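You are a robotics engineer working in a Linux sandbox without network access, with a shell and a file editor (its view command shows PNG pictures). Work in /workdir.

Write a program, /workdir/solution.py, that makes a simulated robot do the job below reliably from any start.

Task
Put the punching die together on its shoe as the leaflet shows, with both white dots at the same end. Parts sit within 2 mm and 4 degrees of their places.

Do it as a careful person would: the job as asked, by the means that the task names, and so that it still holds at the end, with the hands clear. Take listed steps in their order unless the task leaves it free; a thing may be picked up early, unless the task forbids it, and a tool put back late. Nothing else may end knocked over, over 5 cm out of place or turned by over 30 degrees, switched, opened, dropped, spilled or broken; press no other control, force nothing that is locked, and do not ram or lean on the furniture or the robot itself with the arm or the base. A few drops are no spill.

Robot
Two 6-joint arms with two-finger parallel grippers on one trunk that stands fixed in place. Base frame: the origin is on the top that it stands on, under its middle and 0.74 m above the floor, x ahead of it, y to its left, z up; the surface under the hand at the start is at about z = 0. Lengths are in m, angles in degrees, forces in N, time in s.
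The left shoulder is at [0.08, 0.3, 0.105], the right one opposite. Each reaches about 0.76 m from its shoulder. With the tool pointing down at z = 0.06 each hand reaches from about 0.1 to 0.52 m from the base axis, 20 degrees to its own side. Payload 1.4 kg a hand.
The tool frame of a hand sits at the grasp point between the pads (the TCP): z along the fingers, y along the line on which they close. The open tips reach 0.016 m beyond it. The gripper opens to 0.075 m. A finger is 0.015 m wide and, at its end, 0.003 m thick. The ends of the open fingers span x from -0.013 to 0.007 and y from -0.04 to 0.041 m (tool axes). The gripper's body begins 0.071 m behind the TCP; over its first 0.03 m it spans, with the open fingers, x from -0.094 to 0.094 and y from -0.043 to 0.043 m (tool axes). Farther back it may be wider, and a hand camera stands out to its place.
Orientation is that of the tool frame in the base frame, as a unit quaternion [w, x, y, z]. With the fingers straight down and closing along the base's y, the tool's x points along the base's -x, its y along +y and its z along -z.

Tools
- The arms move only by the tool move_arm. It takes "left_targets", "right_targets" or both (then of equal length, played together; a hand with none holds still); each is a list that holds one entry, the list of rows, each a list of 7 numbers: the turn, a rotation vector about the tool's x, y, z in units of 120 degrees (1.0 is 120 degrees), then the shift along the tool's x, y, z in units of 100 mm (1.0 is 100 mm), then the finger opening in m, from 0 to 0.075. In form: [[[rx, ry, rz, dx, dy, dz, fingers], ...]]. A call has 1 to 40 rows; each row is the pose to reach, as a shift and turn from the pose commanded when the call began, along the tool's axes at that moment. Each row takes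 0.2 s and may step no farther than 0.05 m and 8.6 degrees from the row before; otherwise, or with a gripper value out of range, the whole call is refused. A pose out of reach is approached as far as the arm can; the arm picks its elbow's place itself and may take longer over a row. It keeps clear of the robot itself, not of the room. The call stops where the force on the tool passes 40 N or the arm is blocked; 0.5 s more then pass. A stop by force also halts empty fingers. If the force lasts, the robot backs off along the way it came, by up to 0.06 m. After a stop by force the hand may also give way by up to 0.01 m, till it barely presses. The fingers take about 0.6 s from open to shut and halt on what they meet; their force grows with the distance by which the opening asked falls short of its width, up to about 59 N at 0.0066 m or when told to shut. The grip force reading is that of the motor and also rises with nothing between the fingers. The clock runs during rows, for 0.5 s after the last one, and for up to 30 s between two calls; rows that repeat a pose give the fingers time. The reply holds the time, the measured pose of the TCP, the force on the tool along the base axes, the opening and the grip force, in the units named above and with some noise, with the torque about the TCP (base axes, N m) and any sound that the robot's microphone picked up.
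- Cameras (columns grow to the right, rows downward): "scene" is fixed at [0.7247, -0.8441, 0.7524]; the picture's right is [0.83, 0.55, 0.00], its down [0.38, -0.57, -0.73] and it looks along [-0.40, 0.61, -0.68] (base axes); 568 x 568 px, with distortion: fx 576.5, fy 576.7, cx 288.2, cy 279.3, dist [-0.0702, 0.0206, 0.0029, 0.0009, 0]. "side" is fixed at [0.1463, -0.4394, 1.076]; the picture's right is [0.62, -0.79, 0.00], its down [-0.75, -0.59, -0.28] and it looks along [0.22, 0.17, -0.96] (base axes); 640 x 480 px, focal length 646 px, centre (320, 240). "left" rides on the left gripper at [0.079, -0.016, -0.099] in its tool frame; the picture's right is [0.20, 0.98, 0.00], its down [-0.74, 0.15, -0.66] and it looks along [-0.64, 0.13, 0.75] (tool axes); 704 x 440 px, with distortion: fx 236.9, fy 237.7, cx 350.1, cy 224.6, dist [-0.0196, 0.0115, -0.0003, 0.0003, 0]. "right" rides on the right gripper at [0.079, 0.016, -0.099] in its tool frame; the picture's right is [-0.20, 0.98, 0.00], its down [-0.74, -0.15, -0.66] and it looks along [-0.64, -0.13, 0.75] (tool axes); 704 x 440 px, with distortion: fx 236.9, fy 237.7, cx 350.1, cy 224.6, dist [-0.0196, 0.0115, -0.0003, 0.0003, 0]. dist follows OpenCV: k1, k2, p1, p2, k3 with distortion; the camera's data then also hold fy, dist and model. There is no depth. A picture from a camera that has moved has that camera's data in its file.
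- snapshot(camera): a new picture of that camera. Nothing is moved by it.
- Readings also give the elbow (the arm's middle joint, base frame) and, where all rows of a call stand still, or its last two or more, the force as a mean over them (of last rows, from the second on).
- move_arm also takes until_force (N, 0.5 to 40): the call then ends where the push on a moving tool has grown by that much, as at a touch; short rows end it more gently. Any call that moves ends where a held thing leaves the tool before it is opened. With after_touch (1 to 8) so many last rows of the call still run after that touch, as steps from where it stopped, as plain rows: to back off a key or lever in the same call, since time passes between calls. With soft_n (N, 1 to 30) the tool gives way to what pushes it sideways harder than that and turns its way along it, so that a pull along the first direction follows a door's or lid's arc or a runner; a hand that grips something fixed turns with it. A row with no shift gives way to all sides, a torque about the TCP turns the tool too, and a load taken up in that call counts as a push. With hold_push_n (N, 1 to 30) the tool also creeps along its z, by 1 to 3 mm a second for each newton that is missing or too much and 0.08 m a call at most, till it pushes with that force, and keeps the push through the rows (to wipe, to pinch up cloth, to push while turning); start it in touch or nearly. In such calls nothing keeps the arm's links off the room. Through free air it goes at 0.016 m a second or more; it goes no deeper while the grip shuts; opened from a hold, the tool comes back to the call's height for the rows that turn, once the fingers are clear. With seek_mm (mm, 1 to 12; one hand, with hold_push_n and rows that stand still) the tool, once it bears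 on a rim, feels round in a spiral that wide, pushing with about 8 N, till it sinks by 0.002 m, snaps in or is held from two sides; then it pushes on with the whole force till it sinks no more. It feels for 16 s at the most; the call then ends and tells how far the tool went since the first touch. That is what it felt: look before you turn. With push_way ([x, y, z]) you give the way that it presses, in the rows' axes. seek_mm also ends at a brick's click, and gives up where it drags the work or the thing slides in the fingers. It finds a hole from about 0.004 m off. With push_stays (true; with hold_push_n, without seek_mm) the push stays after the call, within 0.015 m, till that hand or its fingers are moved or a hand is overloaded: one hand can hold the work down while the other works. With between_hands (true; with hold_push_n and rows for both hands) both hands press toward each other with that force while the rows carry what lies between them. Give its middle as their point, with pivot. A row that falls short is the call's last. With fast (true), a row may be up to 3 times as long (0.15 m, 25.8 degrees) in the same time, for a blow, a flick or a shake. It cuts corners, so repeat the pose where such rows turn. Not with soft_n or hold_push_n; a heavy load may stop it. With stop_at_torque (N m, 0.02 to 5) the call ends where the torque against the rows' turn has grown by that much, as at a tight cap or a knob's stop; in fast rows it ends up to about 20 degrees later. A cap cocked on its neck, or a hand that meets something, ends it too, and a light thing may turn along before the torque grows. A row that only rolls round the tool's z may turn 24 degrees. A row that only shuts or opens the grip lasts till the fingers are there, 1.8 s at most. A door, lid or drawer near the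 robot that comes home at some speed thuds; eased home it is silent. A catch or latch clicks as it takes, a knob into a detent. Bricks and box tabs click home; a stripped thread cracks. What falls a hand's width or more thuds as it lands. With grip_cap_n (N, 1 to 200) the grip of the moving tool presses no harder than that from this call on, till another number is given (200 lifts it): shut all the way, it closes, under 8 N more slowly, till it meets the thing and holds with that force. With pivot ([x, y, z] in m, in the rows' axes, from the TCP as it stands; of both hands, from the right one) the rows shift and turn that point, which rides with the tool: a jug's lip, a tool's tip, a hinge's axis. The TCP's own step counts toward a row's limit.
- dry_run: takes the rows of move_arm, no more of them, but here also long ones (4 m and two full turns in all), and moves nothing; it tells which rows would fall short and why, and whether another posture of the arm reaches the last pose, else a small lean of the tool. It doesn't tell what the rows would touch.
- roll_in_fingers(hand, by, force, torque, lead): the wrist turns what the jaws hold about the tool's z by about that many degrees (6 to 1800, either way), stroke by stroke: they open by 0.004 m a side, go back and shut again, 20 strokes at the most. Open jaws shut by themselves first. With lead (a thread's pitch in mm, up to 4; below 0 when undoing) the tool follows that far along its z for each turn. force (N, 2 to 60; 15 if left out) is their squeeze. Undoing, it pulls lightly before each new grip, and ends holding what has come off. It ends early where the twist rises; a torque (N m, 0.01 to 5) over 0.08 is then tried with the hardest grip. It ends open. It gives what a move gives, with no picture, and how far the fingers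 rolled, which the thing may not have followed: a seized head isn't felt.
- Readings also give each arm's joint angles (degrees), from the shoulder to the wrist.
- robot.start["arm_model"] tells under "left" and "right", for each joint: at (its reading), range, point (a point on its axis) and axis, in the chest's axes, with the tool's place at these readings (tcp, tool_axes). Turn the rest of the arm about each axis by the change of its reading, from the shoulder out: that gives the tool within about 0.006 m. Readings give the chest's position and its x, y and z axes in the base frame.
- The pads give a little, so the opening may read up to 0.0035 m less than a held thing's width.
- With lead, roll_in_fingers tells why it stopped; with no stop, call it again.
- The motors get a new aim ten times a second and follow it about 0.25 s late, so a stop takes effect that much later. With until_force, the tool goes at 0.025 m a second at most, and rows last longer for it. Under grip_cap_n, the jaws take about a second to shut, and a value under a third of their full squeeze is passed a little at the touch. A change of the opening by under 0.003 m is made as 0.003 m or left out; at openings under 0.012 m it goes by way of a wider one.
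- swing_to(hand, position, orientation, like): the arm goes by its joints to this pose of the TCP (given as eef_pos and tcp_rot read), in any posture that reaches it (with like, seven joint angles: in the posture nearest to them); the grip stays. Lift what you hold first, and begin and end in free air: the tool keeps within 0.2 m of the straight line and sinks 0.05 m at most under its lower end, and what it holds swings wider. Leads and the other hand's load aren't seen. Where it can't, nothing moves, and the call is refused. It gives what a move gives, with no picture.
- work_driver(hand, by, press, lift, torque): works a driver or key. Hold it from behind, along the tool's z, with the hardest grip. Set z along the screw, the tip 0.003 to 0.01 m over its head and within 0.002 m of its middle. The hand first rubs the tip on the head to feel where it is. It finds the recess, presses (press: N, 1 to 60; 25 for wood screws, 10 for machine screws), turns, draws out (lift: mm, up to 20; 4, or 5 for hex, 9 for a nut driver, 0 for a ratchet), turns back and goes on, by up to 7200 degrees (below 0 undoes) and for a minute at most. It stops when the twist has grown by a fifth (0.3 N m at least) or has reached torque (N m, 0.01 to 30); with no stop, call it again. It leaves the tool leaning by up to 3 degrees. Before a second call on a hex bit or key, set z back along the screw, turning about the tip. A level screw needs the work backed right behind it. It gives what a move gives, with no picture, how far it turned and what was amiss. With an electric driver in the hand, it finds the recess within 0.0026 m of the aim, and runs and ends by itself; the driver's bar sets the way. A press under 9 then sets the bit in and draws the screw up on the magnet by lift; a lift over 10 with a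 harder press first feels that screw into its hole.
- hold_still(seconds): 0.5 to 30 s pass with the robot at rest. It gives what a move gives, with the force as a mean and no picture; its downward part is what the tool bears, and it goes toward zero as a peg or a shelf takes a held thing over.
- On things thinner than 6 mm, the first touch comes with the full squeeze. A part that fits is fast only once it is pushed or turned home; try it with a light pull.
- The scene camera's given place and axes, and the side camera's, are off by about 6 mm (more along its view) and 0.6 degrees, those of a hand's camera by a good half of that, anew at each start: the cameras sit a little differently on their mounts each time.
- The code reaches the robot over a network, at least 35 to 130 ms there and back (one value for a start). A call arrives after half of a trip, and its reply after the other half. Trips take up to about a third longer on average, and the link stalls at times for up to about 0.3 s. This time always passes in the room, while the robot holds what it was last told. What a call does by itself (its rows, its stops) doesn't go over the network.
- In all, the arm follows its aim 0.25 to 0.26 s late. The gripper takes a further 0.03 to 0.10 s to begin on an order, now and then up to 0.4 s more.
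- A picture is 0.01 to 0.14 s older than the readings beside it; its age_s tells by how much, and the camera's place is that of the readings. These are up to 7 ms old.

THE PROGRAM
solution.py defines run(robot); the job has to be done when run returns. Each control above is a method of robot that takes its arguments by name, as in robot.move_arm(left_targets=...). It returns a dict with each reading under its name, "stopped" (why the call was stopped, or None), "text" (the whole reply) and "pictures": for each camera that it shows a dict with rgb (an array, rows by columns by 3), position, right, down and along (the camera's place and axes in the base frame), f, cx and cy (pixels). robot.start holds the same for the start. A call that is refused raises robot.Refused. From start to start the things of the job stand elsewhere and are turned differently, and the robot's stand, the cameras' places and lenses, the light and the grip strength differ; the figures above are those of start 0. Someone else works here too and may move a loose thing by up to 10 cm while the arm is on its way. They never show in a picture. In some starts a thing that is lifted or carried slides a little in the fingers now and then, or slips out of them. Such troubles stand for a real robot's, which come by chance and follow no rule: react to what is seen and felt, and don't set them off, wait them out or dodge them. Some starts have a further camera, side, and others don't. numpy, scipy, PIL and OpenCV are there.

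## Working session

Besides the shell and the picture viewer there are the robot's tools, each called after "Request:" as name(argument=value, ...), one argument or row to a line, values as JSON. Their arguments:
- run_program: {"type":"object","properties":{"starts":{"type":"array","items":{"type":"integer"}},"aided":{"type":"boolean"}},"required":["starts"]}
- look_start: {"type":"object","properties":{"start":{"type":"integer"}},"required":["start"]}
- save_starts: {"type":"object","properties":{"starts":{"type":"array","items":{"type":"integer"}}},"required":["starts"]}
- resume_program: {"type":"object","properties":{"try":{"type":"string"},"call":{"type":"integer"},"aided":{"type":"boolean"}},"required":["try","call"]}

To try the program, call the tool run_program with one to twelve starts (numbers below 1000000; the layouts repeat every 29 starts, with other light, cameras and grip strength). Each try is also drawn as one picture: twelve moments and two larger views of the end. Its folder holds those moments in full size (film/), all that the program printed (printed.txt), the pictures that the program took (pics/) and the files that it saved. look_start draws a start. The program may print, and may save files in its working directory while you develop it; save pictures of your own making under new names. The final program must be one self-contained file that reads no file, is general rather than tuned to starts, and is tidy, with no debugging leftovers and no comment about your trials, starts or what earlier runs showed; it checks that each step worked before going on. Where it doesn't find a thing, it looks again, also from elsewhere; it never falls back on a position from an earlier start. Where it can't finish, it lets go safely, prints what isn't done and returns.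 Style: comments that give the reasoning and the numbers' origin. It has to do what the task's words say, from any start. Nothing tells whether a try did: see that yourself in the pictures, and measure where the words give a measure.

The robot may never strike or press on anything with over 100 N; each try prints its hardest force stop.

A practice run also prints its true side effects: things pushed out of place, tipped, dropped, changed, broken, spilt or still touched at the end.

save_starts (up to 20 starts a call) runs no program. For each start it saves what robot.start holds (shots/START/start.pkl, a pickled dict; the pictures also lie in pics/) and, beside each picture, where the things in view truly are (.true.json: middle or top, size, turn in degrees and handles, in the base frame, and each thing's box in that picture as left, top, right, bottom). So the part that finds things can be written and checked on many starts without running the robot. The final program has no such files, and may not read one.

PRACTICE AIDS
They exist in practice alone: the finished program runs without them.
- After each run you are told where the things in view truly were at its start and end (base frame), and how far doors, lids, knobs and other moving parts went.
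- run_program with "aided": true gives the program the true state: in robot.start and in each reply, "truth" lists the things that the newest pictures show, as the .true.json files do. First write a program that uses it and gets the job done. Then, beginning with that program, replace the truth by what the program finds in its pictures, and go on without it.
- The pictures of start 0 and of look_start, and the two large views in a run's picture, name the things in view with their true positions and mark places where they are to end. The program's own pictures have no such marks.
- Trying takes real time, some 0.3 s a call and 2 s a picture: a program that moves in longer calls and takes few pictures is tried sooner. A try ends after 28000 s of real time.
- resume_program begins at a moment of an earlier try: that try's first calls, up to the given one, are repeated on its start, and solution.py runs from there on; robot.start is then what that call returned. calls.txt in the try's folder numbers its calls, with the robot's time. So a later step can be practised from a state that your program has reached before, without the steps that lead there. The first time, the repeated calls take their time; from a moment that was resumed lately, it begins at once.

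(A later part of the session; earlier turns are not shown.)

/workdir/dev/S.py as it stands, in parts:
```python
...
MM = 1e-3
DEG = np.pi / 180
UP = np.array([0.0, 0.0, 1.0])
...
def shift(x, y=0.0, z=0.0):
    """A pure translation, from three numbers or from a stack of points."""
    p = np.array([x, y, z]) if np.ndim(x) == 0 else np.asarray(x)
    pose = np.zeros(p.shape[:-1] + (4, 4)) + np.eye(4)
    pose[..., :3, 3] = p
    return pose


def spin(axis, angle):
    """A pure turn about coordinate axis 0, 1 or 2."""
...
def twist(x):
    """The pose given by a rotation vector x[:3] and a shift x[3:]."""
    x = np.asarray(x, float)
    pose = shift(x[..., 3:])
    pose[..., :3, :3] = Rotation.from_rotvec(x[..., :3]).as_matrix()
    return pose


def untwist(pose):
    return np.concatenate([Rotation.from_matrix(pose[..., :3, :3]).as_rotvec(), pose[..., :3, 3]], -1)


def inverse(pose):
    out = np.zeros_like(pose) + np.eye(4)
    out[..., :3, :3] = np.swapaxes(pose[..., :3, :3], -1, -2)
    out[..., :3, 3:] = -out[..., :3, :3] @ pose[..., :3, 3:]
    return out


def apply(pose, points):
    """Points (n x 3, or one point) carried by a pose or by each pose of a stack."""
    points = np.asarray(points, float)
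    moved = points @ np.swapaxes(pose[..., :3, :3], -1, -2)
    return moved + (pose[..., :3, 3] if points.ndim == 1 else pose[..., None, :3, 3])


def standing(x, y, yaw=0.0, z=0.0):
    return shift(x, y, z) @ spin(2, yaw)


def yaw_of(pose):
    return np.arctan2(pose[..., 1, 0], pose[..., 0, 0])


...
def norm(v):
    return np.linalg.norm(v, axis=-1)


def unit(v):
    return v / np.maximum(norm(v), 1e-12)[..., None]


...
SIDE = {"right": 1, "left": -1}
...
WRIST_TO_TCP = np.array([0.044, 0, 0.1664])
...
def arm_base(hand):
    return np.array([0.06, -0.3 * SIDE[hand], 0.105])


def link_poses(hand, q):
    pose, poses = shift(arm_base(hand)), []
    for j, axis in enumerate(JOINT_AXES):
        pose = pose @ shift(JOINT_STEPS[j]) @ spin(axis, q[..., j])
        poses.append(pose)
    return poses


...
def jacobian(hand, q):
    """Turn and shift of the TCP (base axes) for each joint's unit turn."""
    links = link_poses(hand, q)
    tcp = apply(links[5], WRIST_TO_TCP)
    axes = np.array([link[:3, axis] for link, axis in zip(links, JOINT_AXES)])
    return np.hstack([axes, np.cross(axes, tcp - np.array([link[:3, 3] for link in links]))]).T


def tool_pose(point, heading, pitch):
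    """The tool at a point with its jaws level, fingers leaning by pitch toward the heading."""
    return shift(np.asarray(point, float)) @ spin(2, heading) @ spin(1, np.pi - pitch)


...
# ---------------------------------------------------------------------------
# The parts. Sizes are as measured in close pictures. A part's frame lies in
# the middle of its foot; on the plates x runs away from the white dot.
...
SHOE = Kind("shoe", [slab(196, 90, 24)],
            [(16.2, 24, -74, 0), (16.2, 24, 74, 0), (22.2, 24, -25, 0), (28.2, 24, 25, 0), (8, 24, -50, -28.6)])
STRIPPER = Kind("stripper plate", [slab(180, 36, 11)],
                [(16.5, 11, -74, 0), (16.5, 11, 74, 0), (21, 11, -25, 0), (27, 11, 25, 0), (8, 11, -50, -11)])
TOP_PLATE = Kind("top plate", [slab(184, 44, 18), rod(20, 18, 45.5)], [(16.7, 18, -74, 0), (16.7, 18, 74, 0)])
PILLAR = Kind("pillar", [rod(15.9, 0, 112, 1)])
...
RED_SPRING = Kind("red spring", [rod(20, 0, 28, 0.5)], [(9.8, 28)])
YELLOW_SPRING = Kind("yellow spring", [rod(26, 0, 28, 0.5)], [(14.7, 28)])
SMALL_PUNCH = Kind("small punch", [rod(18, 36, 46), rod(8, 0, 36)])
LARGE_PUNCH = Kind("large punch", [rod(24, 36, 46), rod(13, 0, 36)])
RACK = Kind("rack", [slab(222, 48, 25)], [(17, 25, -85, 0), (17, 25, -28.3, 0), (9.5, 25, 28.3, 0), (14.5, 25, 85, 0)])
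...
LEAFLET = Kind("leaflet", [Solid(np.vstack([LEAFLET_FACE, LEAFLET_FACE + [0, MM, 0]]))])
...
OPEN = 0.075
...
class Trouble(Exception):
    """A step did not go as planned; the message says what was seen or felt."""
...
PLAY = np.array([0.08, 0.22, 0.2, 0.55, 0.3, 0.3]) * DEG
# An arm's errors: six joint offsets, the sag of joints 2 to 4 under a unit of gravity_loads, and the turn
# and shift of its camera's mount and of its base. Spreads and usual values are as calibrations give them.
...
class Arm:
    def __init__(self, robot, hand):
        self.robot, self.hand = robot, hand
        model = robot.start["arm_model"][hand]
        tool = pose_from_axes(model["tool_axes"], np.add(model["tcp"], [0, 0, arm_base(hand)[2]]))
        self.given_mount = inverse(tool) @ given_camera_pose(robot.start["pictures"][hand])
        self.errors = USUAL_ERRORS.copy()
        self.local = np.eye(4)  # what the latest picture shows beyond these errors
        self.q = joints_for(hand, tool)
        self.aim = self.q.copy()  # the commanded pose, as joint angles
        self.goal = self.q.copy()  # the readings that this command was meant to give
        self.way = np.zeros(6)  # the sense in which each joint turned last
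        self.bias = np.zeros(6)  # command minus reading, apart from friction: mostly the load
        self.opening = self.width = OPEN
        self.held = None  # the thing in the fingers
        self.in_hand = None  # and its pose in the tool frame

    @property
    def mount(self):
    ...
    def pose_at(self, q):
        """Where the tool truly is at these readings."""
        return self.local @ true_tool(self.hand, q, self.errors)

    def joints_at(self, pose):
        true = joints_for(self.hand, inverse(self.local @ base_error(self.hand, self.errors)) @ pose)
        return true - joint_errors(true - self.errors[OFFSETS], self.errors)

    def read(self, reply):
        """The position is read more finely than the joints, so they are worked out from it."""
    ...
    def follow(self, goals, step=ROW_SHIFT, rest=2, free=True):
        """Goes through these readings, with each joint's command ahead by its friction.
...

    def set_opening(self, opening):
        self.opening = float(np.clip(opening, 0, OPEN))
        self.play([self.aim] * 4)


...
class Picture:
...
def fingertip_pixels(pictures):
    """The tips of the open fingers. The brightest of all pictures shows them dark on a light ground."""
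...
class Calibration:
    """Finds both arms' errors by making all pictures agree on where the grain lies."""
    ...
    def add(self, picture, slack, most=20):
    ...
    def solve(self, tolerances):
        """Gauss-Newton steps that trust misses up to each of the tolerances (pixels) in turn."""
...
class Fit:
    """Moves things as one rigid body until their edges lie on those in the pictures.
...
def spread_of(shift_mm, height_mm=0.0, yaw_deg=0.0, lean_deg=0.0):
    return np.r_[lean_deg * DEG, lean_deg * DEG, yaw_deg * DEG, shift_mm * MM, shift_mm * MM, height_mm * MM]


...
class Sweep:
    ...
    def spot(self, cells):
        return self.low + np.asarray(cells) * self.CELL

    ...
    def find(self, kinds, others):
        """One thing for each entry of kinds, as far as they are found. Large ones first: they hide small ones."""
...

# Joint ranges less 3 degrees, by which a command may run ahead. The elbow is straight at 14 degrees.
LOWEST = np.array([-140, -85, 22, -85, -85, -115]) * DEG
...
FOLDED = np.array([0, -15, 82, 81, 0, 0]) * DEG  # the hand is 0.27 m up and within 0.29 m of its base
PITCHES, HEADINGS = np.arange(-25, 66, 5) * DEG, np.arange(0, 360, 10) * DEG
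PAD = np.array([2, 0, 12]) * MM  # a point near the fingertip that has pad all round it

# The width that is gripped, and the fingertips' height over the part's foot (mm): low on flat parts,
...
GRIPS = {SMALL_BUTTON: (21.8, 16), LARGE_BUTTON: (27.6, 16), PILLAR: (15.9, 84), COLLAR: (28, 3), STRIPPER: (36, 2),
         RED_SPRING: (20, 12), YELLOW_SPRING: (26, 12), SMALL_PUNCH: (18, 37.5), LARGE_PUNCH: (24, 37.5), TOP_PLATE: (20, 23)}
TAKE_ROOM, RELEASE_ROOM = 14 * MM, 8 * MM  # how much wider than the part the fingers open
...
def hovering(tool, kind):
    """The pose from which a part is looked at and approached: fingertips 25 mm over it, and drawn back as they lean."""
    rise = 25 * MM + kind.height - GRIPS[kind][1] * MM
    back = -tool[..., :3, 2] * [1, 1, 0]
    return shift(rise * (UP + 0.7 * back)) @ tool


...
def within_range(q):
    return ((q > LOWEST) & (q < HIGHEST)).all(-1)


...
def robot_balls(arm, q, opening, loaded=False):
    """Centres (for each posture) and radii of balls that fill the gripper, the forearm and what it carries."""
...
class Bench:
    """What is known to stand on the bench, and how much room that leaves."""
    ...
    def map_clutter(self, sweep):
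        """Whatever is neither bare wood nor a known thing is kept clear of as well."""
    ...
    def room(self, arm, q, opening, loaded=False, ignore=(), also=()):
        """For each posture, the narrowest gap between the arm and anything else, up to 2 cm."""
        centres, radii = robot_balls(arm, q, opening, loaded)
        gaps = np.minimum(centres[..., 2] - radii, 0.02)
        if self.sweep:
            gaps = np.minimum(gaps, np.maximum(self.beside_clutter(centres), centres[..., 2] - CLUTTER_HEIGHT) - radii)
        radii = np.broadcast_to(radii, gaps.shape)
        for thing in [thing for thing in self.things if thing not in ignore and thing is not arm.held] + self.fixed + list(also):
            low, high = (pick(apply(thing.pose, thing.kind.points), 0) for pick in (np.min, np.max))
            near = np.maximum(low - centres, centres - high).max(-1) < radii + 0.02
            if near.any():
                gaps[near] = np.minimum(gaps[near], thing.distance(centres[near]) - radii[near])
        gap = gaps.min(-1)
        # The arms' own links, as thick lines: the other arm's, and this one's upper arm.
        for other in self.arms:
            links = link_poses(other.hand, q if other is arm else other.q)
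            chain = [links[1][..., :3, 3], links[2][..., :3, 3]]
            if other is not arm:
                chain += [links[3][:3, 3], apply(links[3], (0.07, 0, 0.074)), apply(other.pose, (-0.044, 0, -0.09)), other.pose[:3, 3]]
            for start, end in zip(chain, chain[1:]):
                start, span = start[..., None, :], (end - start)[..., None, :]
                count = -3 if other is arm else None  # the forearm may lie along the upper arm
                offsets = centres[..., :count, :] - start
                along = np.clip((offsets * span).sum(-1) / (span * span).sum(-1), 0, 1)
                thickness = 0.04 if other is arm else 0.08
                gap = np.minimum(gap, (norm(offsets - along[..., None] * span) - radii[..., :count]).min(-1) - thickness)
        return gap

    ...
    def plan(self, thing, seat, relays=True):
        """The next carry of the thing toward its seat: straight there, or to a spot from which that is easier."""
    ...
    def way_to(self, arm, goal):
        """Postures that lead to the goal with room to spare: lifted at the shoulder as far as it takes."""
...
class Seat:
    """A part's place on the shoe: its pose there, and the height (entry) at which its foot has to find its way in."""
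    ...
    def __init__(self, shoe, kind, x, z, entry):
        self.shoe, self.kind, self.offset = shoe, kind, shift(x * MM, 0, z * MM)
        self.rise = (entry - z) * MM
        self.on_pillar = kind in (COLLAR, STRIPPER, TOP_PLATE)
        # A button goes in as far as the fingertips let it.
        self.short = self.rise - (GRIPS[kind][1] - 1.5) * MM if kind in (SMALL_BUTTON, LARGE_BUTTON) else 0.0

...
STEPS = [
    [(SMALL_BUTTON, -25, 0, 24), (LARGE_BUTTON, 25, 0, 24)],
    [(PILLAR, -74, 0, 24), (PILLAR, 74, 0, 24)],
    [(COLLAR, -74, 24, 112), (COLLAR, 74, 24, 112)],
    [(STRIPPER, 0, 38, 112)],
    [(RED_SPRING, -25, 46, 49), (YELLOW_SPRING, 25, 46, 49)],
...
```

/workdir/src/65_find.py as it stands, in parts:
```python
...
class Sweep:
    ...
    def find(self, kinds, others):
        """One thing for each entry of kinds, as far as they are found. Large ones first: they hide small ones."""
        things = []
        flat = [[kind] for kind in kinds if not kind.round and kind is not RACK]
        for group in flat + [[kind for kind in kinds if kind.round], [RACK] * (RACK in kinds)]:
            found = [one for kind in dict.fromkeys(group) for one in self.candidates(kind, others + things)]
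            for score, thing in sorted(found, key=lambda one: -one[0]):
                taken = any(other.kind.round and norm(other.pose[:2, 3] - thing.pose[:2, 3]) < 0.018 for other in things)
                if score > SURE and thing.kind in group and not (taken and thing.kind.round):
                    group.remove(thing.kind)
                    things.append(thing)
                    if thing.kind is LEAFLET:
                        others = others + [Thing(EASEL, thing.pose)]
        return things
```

```bash
cd /workdir && python3 - <<'E'
import re
p='src/40_arm.py';s=open(p).read()
s=s.replace('''    def set_opening(self, opening):
''','''    def steer(self, pose, point=PAD, step=0.01, rest=3, free=True):
        """Goes straight to a pose close by.

        A wrist joint that is nearly right stays, since its friction is the largest; the first
        three joints then bring the point (in the tool frame) to its place.
        """
        first = self.q if free else self.goal
        start = self.pose_at(first)
        move = untwist(inverse(start) @ pose)
        poses = start @ twist(np.linspace(0, 1, int(norm(move[3:]) / step) + 2)[1:, None] * move)
        goals = self.joints_at(poses)
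        if not ((goals > LOWEST - 2 * DEG) & (goals < HIGHEST + 2 * DEG)).all():
            raise Trouble(f"out of the {self.hand} arm's reach")
        goals = np.where(abs(goals[-1] - first) < NEARLY_RIGHT, first, goals)
        for goal, wanted in zip(goals, apply(poses, point)):
            slopes = jacobian(self.hand, goal)[:, :3]
            slopes = slopes[3:] + np.cross(slopes[:3].T, pose[:3, :3] @ point).T
            goal[:3] += np.linalg.solve(slopes, wanted - apply(self.pose_at(goal), point))
        self.follow(goals, step, rest, free)
        trace("steer", self, goals[-1], first, pose, point, free)

    def set_opening(self, opening):
''')
s=s.replace('''# An arm's errors: six''','''NEARLY_RIGHT = np.array([0, 0, 0, 0.25, 0.15, 0.15]) * DEG
# Joint ranges less 3 degrees, by which a command may run ahead. The elbow is straight at 14 degrees.
LOWEST = np.array([-140, -85, 22, -85, -85, -115]) * DEG
HIGHEST = np.array([140, 115, 170, 85.5, 85, 115]) * DEG
FOLDED = np.array([0, -15, 82, 81, 0, 0]) * DEG  # the hand is 0.27 m up and within 0.29 m of its base
PAD = np.array([2, 0, 12]) * MM  # a point near the fingertip that has pad all round it
# An arm's errors: six''')
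s=s.replace('''        self.in_hand = None  # and its pose in the tool frame
''','''        self.in_hand = None  # and its pose in the tool frame
        self.parked = FOLDED - [25 * DEG * SIDE[hand], 0, 0, 0, 0, 0]  # turned away from the other arm
''')
open(p,'w').write(s)
p='src/70_plan.py';s=open(p).read()
a=s.index('# Joint ranges less');b=s.index('PITCHES, HEADINGS =')
s=s[:a]+s[b:]
s=s.replace('''PAD = np.array([2, 0, 12]) * MM  # a point near the fingertip that has pad all round it
''','')
s=s.replace("links = link_poses(other.hand, q if other is arm else other.q)","links = link_poses(other.hand, q if other is arm else other.parked)")
s=s.replace("chain += [links[3][:3, 3], apply(links[3], (0.07, 0, 0.074)), apply(other.pose, (-0.044, 0, -0.09)), other.pose[:3, 3]]",
"chain += [links[3][:3, 3], apply(links[3], (0.07, 0, 0.074)), apply(links[5], (0, 0, 0.08)), apply(links[5], WRIST_TO_TCP)]")
s=s.replace("# The arms' own links, as thick lines: the other arm's, and this one's upper arm.","# The arms' own links, as thick lines: those of the other arm, which is parked, and this one's upper arm.")
s=s.replace('''        self.shoe, self.kind, self.offset = shoe, kind, shift(x * MM, 0, z * MM)
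''','''        self.shoe, self.kind, self.x, self.offset = shoe, kind, x, shift(x * MM, 0, z * MM)
        self.thing = None  # the part that has been fitted here
''')
open(p,'w').write(s)
E
cat > src/80_job.py <<'E'
# ---------------------------------------------------------------------------
# The job.
# ---------------------------------------------------------------------------

# Postures of the right arm from which its camera sees its half of the bench; the turned wrists are for the calibration.
SURVEY = np.array([(0, -20, 110, 80, 0, 0), (65, -15, 82, 81, 0, 0), (80, -19, 95, 83, -30, 75), (45, -19, 95, 83, -30, 75),
                   (5, -19, 95, 83, -30, 75), (10, -19, 95, 83, 30, -75), (50, -19, 95, 83, 30, -75),
                   (35, -15, 82, 81, 0, 0), (5, -15, 82, 81, 0, 0), (-25, -15, 82, 81, 0, 0)]) * DEG
BENCH_LOW, BENCH_HIGH = (-0.1, -0.75), (0.9, 0.75)
PARTS = [kind for step in STEPS for kind, *_ in step]


def level(pose, z):
    return standing(*pose[:2, 3], yaw_of(pose), z)


class Job:
    def __init__(self, robot):
        self.robot = robot
        self.arms = [Arm(robot, hand) for hand in SIDE]
        self.calibration = Calibration(self.arms)
        self.bench = Bench(self.arms)
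        self.shoe, self.seats = None, []

    # Seeing

    def snapshot(self, arm):
        return Picture(arm, self.robot.snapshot(camera=arm.hand)["pictures"][arm.hand])

    def look(self, arm):
        """A picture whose pose is tied to all earlier ones by the grain that they share."""
        picture = self.snapshot(arm)
        self.calibration.add(picture, 0.02, 5)
        self.calibration.solve((4, 1.5, 0.6, 0.6))
        if arm.held:
            arm.held.pose = picture.tool @ arm.in_hand
        trace("look", self, picture)
        return picture

    def survey(self):
        for arm in self.arms:
            arm.follow([SURVEY[0]])
        for arm in self.arms:
            s, pictures = SIDE[arm.hand], []
            for posture in SURVEY:
                arm.follow([posture * [s, 1, 1, 1, s, s]], rest=3)
                pictures.append(self.snapshot(arm))
                self.calibration.add(pictures[-1], 0.08)
            self.calibration.tips += [(pictures[0],) + tip for tip in fingertip_pixels(pictures)]
        self.calibration.solve((20, 10, 5, 2, 1, 0.6, 0.6, 0.6))
        sweep = Sweep(list(self.calibration.pictures), BENCH_LOW, BENCH_HIGH)
        self.bench.things = sweep.find([LEAFLET, SHOE, STRIPPER, TOP_PLATE, RACK] + [kind for kind in PARTS if kind.round], [])
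        self.bench.map_clutter(sweep)
        self.shoe = next(thing for thing in self.bench.things if thing.kind is SHOE)
        self.seats = [Seat(self.shoe, *place) for step in STEPS for place in step]

    @property
    def assembly(self):
        return [self.shoe] + [seat.thing for seat in self.seats if seat.thing]

    def loose(self, kind):
        return [thing for thing in self.bench.things if thing.kind is kind and thing not in self.assembly]

    def measure_loose(self, thing, picture):
        fit = Fit([thing], [picture], spread_of(4, 0.2, 0 if thing.kind.round else 2), self.bench.things, search=14)
        trace("fit", "loose", thing, fit)
        if fit.support < 0.35:
            raise Trouble(f"the {thing.kind.name} is not where it was")
        thing.pose = level(fit.move @ thing.pose, thing.pose[2, 3])

    def measure_assembly(self, picture, search):
        """The shoe lies flat on the bench, so what seems to lift or tilt it is the camera's error."""
        things, arm = self.assembly, picture.arm
        fit = Fit(things, [picture], spread_of(3 if search else 1, 0.5, 1, 0.12), self.bench.things, search=search)
        trace("fit", "assembly", self.shoe, fit)
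        if fit.support < 0.35:
            raise Trouble("the shoe is not where it was")
        shoe = level(fit.move @ self.shoe.pose, 0)
        error, move = shoe @ inverse(fit.move @ self.shoe.pose), shoe @ inverse(self.shoe.pose)
        for thing in things:
            thing.pose = move @ thing.pose
        picture.pose, arm.local = error @ picture.pose, error @ arm.local
        if arm.held:
            arm.held.pose = error @ arm.held.pose

    def measure_held(self, picture):
        """The pads fix a part across the jaws; it can only slide and turn between them."""
        arm, thing, tool = picture.arm, picture.arm.held, picture.tool
        anchor = standing(*apply(tool, PAD)[:2], np.arctan2(-tool[0, 1], tool[1, 1]), apply(tool, PAD)[2])
        yaw = 0 if thing.kind.round else 0.7 * DEG
        wide = Fit([thing], [picture], [0.3 * DEG, 4 * DEG, yaw, 3 * MM, 0.4 * MM, 3 * MM], self.bench.things, anchor, 8)
        fit = Fit([thing], [picture], [0.2 * DEG, 0.4 * DEG, yaw, 0.3 * MM, 0.2 * MM, 0.15 * MM], self.bench.things, anchor, 0, (2.5, 1.5))
        trace("fit", "held wide", thing, wide)
        trace("fit", "held", thing, fit)
        if wide.support > fit.support + 0.08:
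            fit = wide
        thing.pose = fit.move @ thing.pose
        arm.in_hand = inverse(tool) @ thing.pose

    def guides(self, seat):
        """The fitted parts that this one goes onto or into."""
        kinds = (PILLAR,) if seat.on_pillar else (STRIPPER,) if seat.kind in (RED_SPRING, YELLOW_SPRING) else (
            (RED_SPRING, YELLOW_SPRING) if seat.kind in (SMALL_PUNCH, LARGE_PUNCH) else ())
        return [other for other in self.seats if other.thing and other.kind in kinds and other.x * seat.x >= 0]

    def measure_guides(self, seat, picture):
        for guide in self.guides(seat):
            thing = guide.thing
            spread = spread_of(0.15, 0.1, 0, 0.4) if thing.kind is PILLAR else spread_of(0.4, 0.1, 0 if thing.kind.round else 0.2)
            fit = Fit([thing], [picture], spread, self.bench.things, reaches=(2.5, 1.5))
            trace("fit", "guide", thing, fit)
            thing.pose = fit.move @ thing.pose

    def entrance(self, seat, height):
        """The part's pose with its foot at that height, in line with the parts that guide it."""
        pose = level(seat.pose, height)
        guides = self.guides(seat)
        if guides:
            places = np.array([apply(seat.shoe.pose, ((guide.x or seat.x) * MM, 0, min(height, seat.entry))) for guide in guides])
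            off = np.array([apply(guide.thing.pose @ inverse(guide.pose), place) - place for guide, place in zip(guides, places)])
            turn = (off[-1] - off[0]) @ pose[:3, 1] / max(norm(places[-1] - places[0]), MM)
            pose = shift(off.mean(0) * [1, 1, 0]) @ pose @ spin(2, turn)
        return pose

    # Moving

    def park(self, arm):
        if abs(arm.q - arm.parked).max() > 4 * DEG:
            arm.follow(self.bench.way_to(arm, arm.parked))

    def travel(self, arm, tool):
        for other in self.arms:
            if other is not arm:
                self.park(other)
        goal = arm.joints_at(tool)
        if not within_range(np.clip(goal, LOWEST + 1e-3, HIGHEST - 1e-3)):
            raise Trouble(f"out of the {arm.hand} arm's reach")
        arm.follow(self.bench.way_to(arm, goal), rest=4)
        trace("travel", arm, goal)

    def bring(self, arm, pose, **how):
        """Steers the held thing to a pose, with its foot as the point that counts."""
        arm.steer(pose @ inverse(arm.in_hand), arm.in_hand[:3, 3], **how)

    def take(self, thing, carry):
        arm, kind = carry.arm, thing.kind
        width = GRIPS[kind][0] * MM
        arm.opening = width + TAKE_ROOM
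        self.travel(arm, hovering(thing.pose @ carry.taken, kind))
        self.measure_loose(thing, self.look(arm))
        tool = thing.pose @ carry.taken
        away = (hovering(tool, kind) - tool)[:3, 3]
        for share in (0.8, 0.4, 0.15, 0):
            arm.steer(shift(share * away) @ tool, step=0.015)
        arm.set_opening(0)
        trace("note", f"width {arm.width / MM:.1f} of {width / MM:.1f}")
        if not -4 * MM < arm.width - width < 2 * MM:
            raise Trouble(f"the fingers closed to {arm.width / MM:.0f} mm on the {kind.name}")
        picture = self.look(arm)
        self.measure_loose(thing, picture)
        thing.pose = thing.pose @ carry.taken @ inverse(carry.left)
        arm.held, arm.in_hand = thing, inverse(picture.tool) @ thing.pose
        trace("held", arm, carry)
        arm.steer(shift(0.035 * UP if kind is PILLAR else away) @ arm.pose, step=0.015, rest=1, free=kind is not PILLAR)

    def let_go(self, arm, clear):
        thing = arm.held
        arm.held = None
        arm.set_opening(GRIPS[thing.kind][0] * MM + RELEASE_ROOM)
        arm.steer(clear, step=0.02)

    def lower(self, arm, pose, **how):
        """Lowers the held thing to a pose; gives how far it stays over it."""
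        self.bring(arm, pose, free=False, **how)
        return arm.held.pose[2, 3] - pose[2, 3]

    def set_down(self, arm, carry):
        thing = arm.held
        hover = hovering(carry.spot @ carry.left, thing.kind)
        self.travel(arm, hover)
        self.measure_held(self.look(arm))
        for gap in (10 * MM, 3 * MM):
            self.bring(arm, shift(gap * UP) @ carry.spot, step=0.015)
        self.lower(arm, shift(-1.5 * MM * UP) @ carry.spot)
        thing.pose = level(thing.pose, 0)
        self.let_go(arm, hover)

    def fit(self, arm, seat, carry):
        thing = arm.held
        self.travel(arm, level(seat.pose, seat.entry + seat.HOVER) @ inverse(arm.in_hand))
        for search, gaps in ((12, (11, 7)), (0, (4.5, 2))):
            picture = self.look(arm)
            self.measure_held(picture)
            self.measure_assembly(picture, search)
            self.measure_guides(seat, picture)
            for gap in gaps:
                self.bring(arm, self.entrance(seat, seat.entry + gap * MM))
        clear = self.entrance(seat, seat.entry + seat.HOVER) @ inverse(arm.in_hand)
        floor = seat.pose[2, 3] + carry.drop
        for depth in (1.5, 5):
            lag = self.lower(arm, self.entrance(seat, seat.entry - depth * MM))
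        if lag > 2.5 * MM:
            trace("look", self, self.snapshot(arm))
            raise Trouble(f"the {thing.kind.name} does not go in")
        for height in np.linspace(seat.entry - 5 * MM, floor - 1.5 * MM, 2 + int((seat.entry - floor) / 0.025))[1:]:
            lag = self.lower(arm, self.entrance(seat, height))
        trace("look", self, self.snapshot(arm))
        self.let_go(arm, clear)
        thing.pose, seat.thing = self.entrance(seat, seat.pose[2, 3]), thing
        picture = self.look(arm)
        seat.thing = None
        self.measure_assembly(picture, 0)
        seat.thing = thing
        fit = Fit([thing], [picture], spread_of(0.3, 5, 0 if thing.kind.round else 0.2, 0.5), self.bench.things, search=14)
        trace("fit", "seated", thing, fit)
        thing.pose = fit.move @ thing.pose

    def fill(self, seat):
        while not seat.thing:
            plans = [(self.bench.plan(thing, seat), thing) for thing in self.loose(seat.kind)]
            carry, thing = min(plans, key=lambda plan: plan[0].cost)
            trace("plan", seat, thing, carry)
            if not np.isfinite(carry.cost):
                raise Trouble(f"no way to bring the {seat.kind.name} to its place")
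            self.take(thing, carry)
            if carry.spot is None:
                self.fit(carry.arm, seat, carry)
            else:
                self.set_down(carry.arm, carry)

    def work(self):
        if not self.seats:
            self.survey()
        for seat in self.seats:
            trace("checkpoint", self)
            self.fill(seat)
        for arm in self.arms:
            self.park(arm)


def run(robot):
    try:
        Job(robot).work()
    except Trouble as trouble:
        print("Not done:", trouble)
E
cat > build.py <<'E'
import glob,sys,re
# usage: build.py [extra dev file ...]; concatenates src/*.py (+ dev hooks) into solution.py. Without hooks the trace(...) lines are stripped.
code=''.join(open(f).read() for f in sorted(glob.glob('/workdir/src/*.py'))).rstrip()+'\n'
open('/workdir/dev/S.py','w').write(code+'\ndef trace(*a): pass\n')
if len(sys.argv)==1: code=re.sub(r'(?m)^ *trace\(.*\n','',code)
open('/workdir/solution.py','w').write(code+''.join('\n\n'+open(f).read() for f in sys.argv[1:]))
compile(open('/workdir/solution.py').read(),'solution.py','exec')
E
cat > dev/store.py <<'E'
import pickle,os,numpy as np
def dump(obj,path,G,robot):
    names={id(v):k for k,v in G.items() if isinstance(v,G['Kind']) or (isinstance(v,type) and v.__module__==G['Kind'].__module__)}
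    class P(pickle.Pickler):
        def persistent_id(s,o):
            if o is robot: return ('robot',)
            if id(o) in names: return ('g',names[id(o)])
            if isinstance(o,np.ndarray) and o.dtype==np.uint8 and o.shape==(440,704,3):
                if id(o) not in SAVED:
                    f=os.path.abspath('rgb%03d.npy'%len(SAVED));np.save(f,o);SAVED[id(o)]=(f,o)
                return ('rgb',SAVED[id(o)][0])
            if isinstance(o,np.ndarray) and o.dtype==np.float32 and o.shape[:2]==(440,704): return ('none',)
            if isinstance(o,np.ndarray) and o.dtype==np.float32 and o.ndim==2 and o.shape[1]==128:
                if id(o) not in SAVED:
                    f=os.path.abspath('mark%03d.npy'%len(SAVED));np.save(f,o);SAVED[id(o)]=(f,o)
                return ('rgb',SAVED[id(o)][0])
    with open(path,'wb') as f: P(f).dump(obj)
SAVED={};LOADED={}
def load(path,G,robot=None):
    class U(pickle.Unpickler):
        def persistent_load(s,p):
            if p[0]=='robot': return robot
            if p[0]=='g': return G[p[1]]
            if p[0]=='none': return None
            if p[1] not in LOADED:
                o=LOADED[p[1]]=np.load(p[1]);SAVED[id(o)]=(p[1],o)
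            return LOADED[p[1]]
    with open(path,'rb') as f: return U(f).load()
E
cat > dev/hook.py <<'E'
import sys,os,time,json,traceback;sys.path.insert(0,'/workdir/dev')
import store
np.set_printoptions(precision=2,suppress=True,linewidth=200)
class Spy:
    def __init__(s,r): s.r,s.n,s.start,s.Refused,s.last,s.truth=r,0,r.start,r.Refused,r.start,None
    def __getattr__(s,k):
        def f(**a):
            out=getattr(s.r,k)(**a);s.n+=1
            if 'truth' in out: s.truth=out['truth']
            if k!='snapshot': s.last=out
            if out.get('stopped'): say('STOPPED',out['stopped'],'|',out['text'][:300])
            return out
        return f
def say(*a): print(SPY.n,*a,file=LOG,flush=True)
def fm(v,u=1,p=1): return '['+' '.join('%.*f'%(p,x/u) for x in np.ravel(v))+']'
STEERS=[]
def trace(what,*a):
    if what=='steer':
        arm,goal,first,pose,point,free=a;e=apply(arm.pose,point)-apply(pose,point);h=unit(apply(pose,point)[:2]-arm_base(arm.hand)[:2])
        say(' steer' if free else ' push ','z%.1f'%(apply(pose,point)[2]/MM),'err rtz',fm([e[:2]@h,e[1]*h[0]-e[0]*h[1],e[2]],MM),'turn',fm(untwist(arm.pose@inverse(pose))[:3],DEG),'dq',fm(goal-first,DEG,2),'eq',fm(arm.q-goal,DEG,2),'F',fm(SPY.last[arm.hand+'_wrist_force'],1,0))
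        STEERS.append((arm.hand,goal.copy(),first.copy(),arm.q.copy(),arm.aim.copy(),arm.way.copy(),free,arm.held and arm.held.kind.name))
    elif what=='travel':
        arm,goal=a;say(' travel',arm.hand,fm(goal,DEG,0),'eq',fm(arm.q-goal,DEG,2),'err',fm((arm.pose-arm.pose_at(goal))[:3,3],MM))
    elif what=='look':
        job,p=a;C=job.calibration;n=len(C.pictures)-1
        say(' look','grain',len(getattr(p,'grain',[])),'links',sum(len(l) for l in C.links if n in l[0,:2]),'own',fm(p.own[:3],DEG,2),fm(p.own[3:],MM),'dq',fm((p.arm.pose_at(p.q)-p.arm.pose)[:3,3],MM))
        keep=job.calibration;job.calibration=None;sw=job.bench.sweep;job.bench.sweep=None;tc=job.bench.__dict__.pop('to_clutter',None)
        store.dump((job,p,SPY.truth),'look%03d.pkl'%SPY.n,globals(),SPY);job.calibration=keep;job.bench.sweep=sw;job.bench.to_clutter=tc
    elif what=='fit':
        w,t,f=a;say('  fit',w,t.kind.name,'sup %.2f n %d'%(f.support,f.count),'x',fm(f.x[:3],DEG),fm(f.x[3:6],MM),'%.2f'%f.x[6],'doubt',fm(f.doubt[:3],DEG,2),fm(f.doubt[3:6],MM,2))
    elif what=='held':
        arm,c=a;d=untwist(inverse(c.left)@inverse(arm.in_hand));say('  held off (tool axes)',fm(d[:3],DEG),fm(d[3:],MM))
    elif what=='plan':
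        seat,t,c=a;say('PLAN',t.kind.name,seat.x,'at',fm(t.pose[:2,3],1,3),c.arm.hand,'cost %.1f'%c.cost,'pitch %.0f'%(PITCHES[c.index[1]]/DEG),'drop %.0f'%(c.drop/MM),'' if c.spot is None else 'relay '+fm(c.spot[:2,3],1,2),'t %.0f'%(time.time()-T0))
    elif what=='checkpoint':
        store.dump(a[0],'cp%03d.pkl'%SPY.n,globals(),SPY);say('CHECKPOINT')
        if SPY.truth and CFG.get('truth'):
            for t in SPY.truth:
                if t['foot_top_z'][0]>.0045 or t['tilt'] or 'shoe' in t['name'] or 'button' in t['name']: say('   truth',t['name'],t['centre'],t['yaw'],t['tilt'],t['foot_top_z'])
        if sum(s.thing is not None for s in a[0].seats)>=CFG.get('until',99): raise KeyboardInterrupt
    else: say(' ',what,*a)
def run(robot):
    global SPY,LOG,T0,CFG
    SPY=Spy(robot);LOG=open('trace.txt','w');T0=time.time();CFG=json.load(open('/workdir/dev/cfg.json'))
    try:
        if robot.start.get('time_s',1)>0:
            job=store.load(CFG['resume'],globals(),SPY);SPY.n=int(CFG['resume'][-7:-4])
        else: job=Job(SPY)
        job.work()
    except KeyboardInterrupt: pass
    except Exception: print(traceback.format_exc()[-700:]);say(traceback.format_exc())
    import pickle;pickle.dump(STEERS,open('steers.pkl','wb'))
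    print('calls',SPY.n,'real',round(time.time()-T0))
E
echo '{"truth":1}' > dev/cfg.json; python3 build.py dev/hook.py
```

```text
(no output)
```

Request:
run_program(
  starts=[0],
  aided=true,
)

```text
start 0: the program ran to its end; ended at 98 s after 46 calls; force stops 0; side effects: none; picture: runs/011_start0/film.png
truly, at the start (base frame, m): die shoe middle [0.54, -0.189, 0.012], turned -48.0 degrees; guide pillar middle [0.17, 0.0, 0.06], turned -45.0 degrees; spacer collar middle [0.493, -0.292, 0.007], turned -57.0 degrees; guide pillar middle [0.21, -0.04, 0.06], turned -45.0 degrees; spacer collar middle [0.462, -0.254, 0.007], turned 63.0 degrees; small die button middle [0.433, -0.104, 0.014], turned 80.0 degrees; red die spring middle [0.467, -0.445, 0.014], turned -73.0 degrees; small punch middle [0.343, -0.283, 0.023], turned -146.0 degrees; large die button middle [0.427, -0.381, 0.014], turned 85.0 degrees; yellow die spring middle [0.561, -0.461, 0.014], turned 54.0 degrees; large punch middle [0.403, -0.29, 0.023], turned -77.0 degrees; stripper plate middle [0.352, -0.018, 0.006], turned -7.0 degrees; top plate middle [0.411, -0.516, 0.023], turned 144.0 degrees; spotting blue tin middle [0.339, 0.339, 0.03], turned -45.0 degrees; leaflet middle [0.614, 0.003, 0.133], turned -49.0 degrees
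truly, at the end (base frame, m): die shoe middle [0.54, -0.189, 0.012], turned -48.0 degrees; guide pillar middle [0.17, 0.0, 0.06], turned -45.0 degrees; spacer collar middle [0.493, -0.292, 0.007], turned -57.0 degrees; guide pillar middle [0.21, -0.04, 0.06], turned -45.0 degrees; spacer collar middle [0.462, -0.254, 0.007], turned 63.0 degrees; small die button middle [0.358, -0.083, 0.014], turned 80.0 degrees; red die spring middle [0.467, -0.445, 0.014], turned -73.0 degrees; small punch middle [0.343, -0.283, 0.023], turned -146.0 degrees; large die button middle [0.427, -0.381, 0.014], turned 85.0 degrees; yellow die spring middle [0.561, -0.461, 0.014], turned 54.0 degrees; large punch middle [0.403, -0.29, 0.023], turned -77.0 degrees; stripper plate middle [0.352, -0.018, 0.006], turned -7.0 degrees; top plate middle [0.411, -0.516, 0.023], turned 144.0 degrees; leaflet middle [0.614, 0.003, 0.133], turned -49.0 degrees; spotting blue tin middle [0.339, 0.339, 0.03], turned -45.0 degrees
Traceback (most recent call last):
  File "solution.py", line 1640, in run
    job.work()
    ~~~~~~~~^^
  File "solution.py", line 1580, in work
    self.fill(seat)
    ~~~~~~~~~^^^^^^
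  File "solution.py", line 1569, in fill
    self.take(thing, carry)
    ~~~~~~~~~^^^^^^^^^^^^^^
  File "solution.py", line 1494, in take
    self.measure_loose(thing, self.look(arm))
    ~~~~~~~~~~~~~~~~~~^^^^^^^^^^^^^^^^^^^^^^^
  File "solution.py", line 1412, in measure_loose
    raise Trouble(f"the {thing.kind.name} is not where it was")
<run_path>.Trouble: the small button is not where it was

calls 46 real 86
```

```bash
cd /workdir && cat runs/011_start0/trace.txt | head -12 | cut -c1-220 && python3 - <<'E'
p='src/80_job.py';s=open(p).read()
s=s.replace('''def level(pose, z):''','''class Missing(Trouble):
    def __init__(self, thing):
        super().__init__(f"the {thing.kind.name} is not where it was")
        self.thing = thing


def level(pose, z):''')
s=s.replace('''            raise Trouble(f"the {thing.kind.name} is not where it was")
''','''            raise Missing(thing)
''').replace('''            raise Trouble("the shoe is not where it was")
''','''            raise Missing(self.shoe)
''')
s=s.replace('''    @property
    def assembly(self):''','''    def views_of(self, arm, spot, height):
        """Pictures of the bench round a spot from both sides, with hand and load kept over that height."""
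        base = arm_base(arm.hand)[:2]
        heading, radius = np.arctan2(*(spot - base)[::-1]), np.clip(norm(spot - base) - 0.07, 0.2, 0.42)
        pictures = []
        for side in (-1, 1):
            turn = heading + side * 0.06 / radius
            place = base + radius * np.array([np.cos(turn), np.sin(turn)])
            tools = [tool_pose([*place, z], heading - side * 15 * DEG, pitch * DEG) for z in (0.12, 0.16, 0.2, 0.25) for pitch in (10, 25)]
            postures = np.array([q for q in arm.joints_at(np.array(tools)) if within_range(q)] + [np.r_[turn, FOLDED[1:]]])
            centres, radii = robot_balls(arm, postures, OPEN, arm.held is not None)
            good = ((centres[..., 2] - radii).min(-1) > height) & (self.bench.room(arm, postures, OPEN, arm.held is not None) > 0.015)
            if good.any():
                self.travel(arm, arm.pose_at(postures[good.argmax()]))
                if not arm.held and arm.opening < OPEN:
                    arm.set_opening(OPEN)
                pictures.append(self.look(arm))
        return pictures

    def find_again(self, thing, arm):
        """Looks for a thing that has been moved, which is by 10 cm at most, or has fallen."""
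        group = self.assembly if thing is self.shoe else [thing]
        others = [other for other in self.bench.things if other not in group]
        spot, reach = thing.pose[:2, 3], 0.14 + thing.kind.radius
        pictures = self.views_of(arm, spot, max(apply(part.pose, part.kind.points)[:, 2].max() for part in group) + 0.03)
        found = Sweep(pictures, spot - reach, spot + reach).find([thing.kind], others)
        trace("note", "found again", [t.pose[:2, 3] * 1000 for t in found])
        if not found:
            raise Trouble(f"the {thing.kind.name} cannot be found")
        move = found[0].pose @ inverse(thing.pose)
        for part in group:
            part.pose = move @ part.pose

    @property
    def assembly(self):''')
s=s.replace('''            self.take(thing, carry)
            if carry.spot is None:
                self.fit(carry.arm, seat, carry)
            else:
                self.set_down(carry.arm, carry)
''','''            try:
                self.take(thing, carry)
            except Missing:
                self.find_again(thing, carry.arm)
                continue
            if carry.spot is None:
                self.fit(carry.arm, seat, carry)
            else:
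                self.set_down(carry.arm, carry)
''')
open(p,'w').write(s)
p='src/65_find.py';s=open(p).read()
s=s.replace("< 0.018 for other in things)","< 0.018 for other in others + things)")
open(p,'w').write(s)
E
ls runs/011_start0; echo '{"truth":1,"resume":"/workdir/runs/011_start0/cp042.pkl"}' > dev/cfg.json; python3 build.py dev/hook.py
```

```text
44 CHECKPOINT
44    truth die shoe [0.54, -0.189, 0.012] -48.0 0 [0.0, 0.024]
44    truth small die button [0.433, -0.104, 0.014] 80.0 0 [0.0, 0.028]
44    truth large die button [0.427, -0.381, 0.014] 85.0 0 [0.0, 0.028]
44 PLAN small button -25 at [0.436 -0.107] right cost 0.3 pitch 15 drop 10  t 77
45  travel right [27 27 82 55 -2 1] eq [0.39 -0.37 0.64 -0.61 -0.26 -0.43] err [-1.6 2.8 -0.2]
46  look grain 822 links 119 own [-0.01 -0.08 -0.04] [-0.1 0.2 0.2] dq [-0.4 -0.0 -0.0]
46   fit loose small button sup 0.08 n 99 x [0.0 0.0 0.0] [9.3 -2.7 0.0] 0.01 doubt [0.00 0.00 0.00] [0.47 0.31 0.20]
46 Traceback (most recent call last):
  File "solution.py", line 1640, in run
    job.work()
    ~~~~~~~~^^
calls.txt
cp044.pkl
film
film.png
look046.pkl
mark001.npy
mark003.npy
mark005.npy
mark007.npy
mark009.npy
mark011.npy
mark013.npy
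mark015.npy
mark017.npy
mark019.npy
mark021.npy
mark023.npy
mark025.npy
mark027.npy
mark029.npy
mark031.npy
mark033.npy
mark035.npy
mark037.npy
mark039.npy
mark041.npy
pics
printed.txt
rgb000.npy
rgb002.npy
rgb004.npy
rgb006.npy
rgb008.npy
rgb010.npy
rgb012.npy
rgb014.npy
rgb016.npy
rgb018.npy
rgb020.npy
rgb022.npy
rgb024.npy
rgb026.npy
rgb028.npy
rgb030.npy
rgb032.npy
rgb034.npy
rgb036.npy
rgb038.npy
rgb040.npy
solution.py
steers.pkl
trace.txt
```

```bash
cd /workdir && df -h . | tail -1; du -sh runs; cat > go.sh <<'E'
#!/bin/sh
# usage: go.sh [run dir name] [call] [until]  -> writes dev/cfg.json and builds with the dev hook
cd /workdir
printf '{"truth":%s,"resume":"/workdir/runs/%s/cp%03d.pkl","until":%s}\n' "${TRUTH:-0}" "$1" "${2:-0}" "${3:-99}" > dev/cfg.json
python3 build.py dev/hook.py $EXTRA
E
chmod +x go.sh; TRUTH=1 ./go.sh 011_start0 44
```

```text
/dev/vda        252G  2.7G   79G   4% /
612M	runs
```

Request:
resume_program(
  try="011_start0",
  call=44,
  aided=true,
)

```text
start 0: the program ran to its end; ended at 122 s after 26 calls; force stops 0; side effects: pd button0 is still touched; picture: runs/012_start0/film.png
truly, at the start (base frame, m): die shoe middle [0.54, -0.189, 0.012], turned -48.0 degrees; guide pillar middle [0.17, 0.0, 0.06], turned -45.0 degrees; spacer collar middle [0.493, -0.292, 0.007], turned -57.0 degrees; guide pillar middle [0.21, -0.04, 0.06], turned -45.0 degrees; spacer collar middle [0.462, -0.254, 0.007], turned 63.0 degrees; small die button middle [0.433, -0.104, 0.014], turned 80.0 degrees; red die spring middle [0.467, -0.445, 0.014], turned -73.0 degrees; small punch middle [0.343, -0.283, 0.023], turned -146.0 degrees; large die button middle [0.427, -0.381, 0.014], turned 85.0 degrees; yellow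 die spring middle [0.561, -0.461, 0.014], turned 54.0 degrees; large punch middle [0.403, -0.29, 0.023], turned -77.0 degrees; stripper plate middle [0.352, -0.018, 0.006], turned -7.0 degrees; top plate middle [0.411, -0.516, 0.023], turned 144.0 degrees; spotting blue tin middle [0.339, 0.339, 0.03], turned -45.0 degrees; leaflet middle [0.614, 0.003, 0.133], turned -49.0 degrees
truly, at the end (base frame, m): die shoe middle [0.54, -0.189, 0.012], turned -48.0 degrees; guide pillar middle [0.17, 0.0, 0.06], turned -45.0 degrees; spacer collar middle [0.493, -0.292, 0.007], turned -57.0 degrees; guide pillar middle [0.21, -0.04, 0.06], turned -45.0 degrees; spacer collar middle [0.462, -0.254, 0.007], turned 63.0 degrees; small die button middle [0.521, -0.171, 0.038], turned 54.0 degrees; red die spring middle [0.467, -0.445, 0.014], turned -73.0 degrees; small punch middle [0.343, -0.283, 0.023], turned -146.0 degrees; large die button middle [0.427, -0.381, 0.014], turned 85.0 degrees; yellow die spring middle [0.561, -0.461, 0.014], turned 54.0 degrees; large punch middle [0.403, -0.29, 0.023], turned -77.0 degrees; stripper plate middle [0.352, -0.018, 0.006], turned -7.0 degrees; top plate middle [0.411, -0.516, 0.023], turned 144.0 degrees; leaflet middle [0.614, 0.003, 0.133], turned -49.0 degrees; spotting blue tin middle [0.339, 0.339, 0.03], turned -45.0 degrees
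Traceback (most recent call last):
  File "solution.py", line 1683, in run
    job.work()
    ~~~~~~~~^^
  File "solution.py", line 1623, in work
    self.fill(seat)
    ~~~~~~~~~^^^^^^
  File "solution.py", line 1614, in fill
    self.fit(carry.arm, seat, carry)
    ~~~~~~~~^^^^^^^^^^^^^^^^^^^^^^^^
  File "solution.py", line 1587, in fit
    raise Trouble(f"the {thing.kind.name} does not go in")
<run_path>.Trouble: the small button does not go in

calls 70 real 42
```

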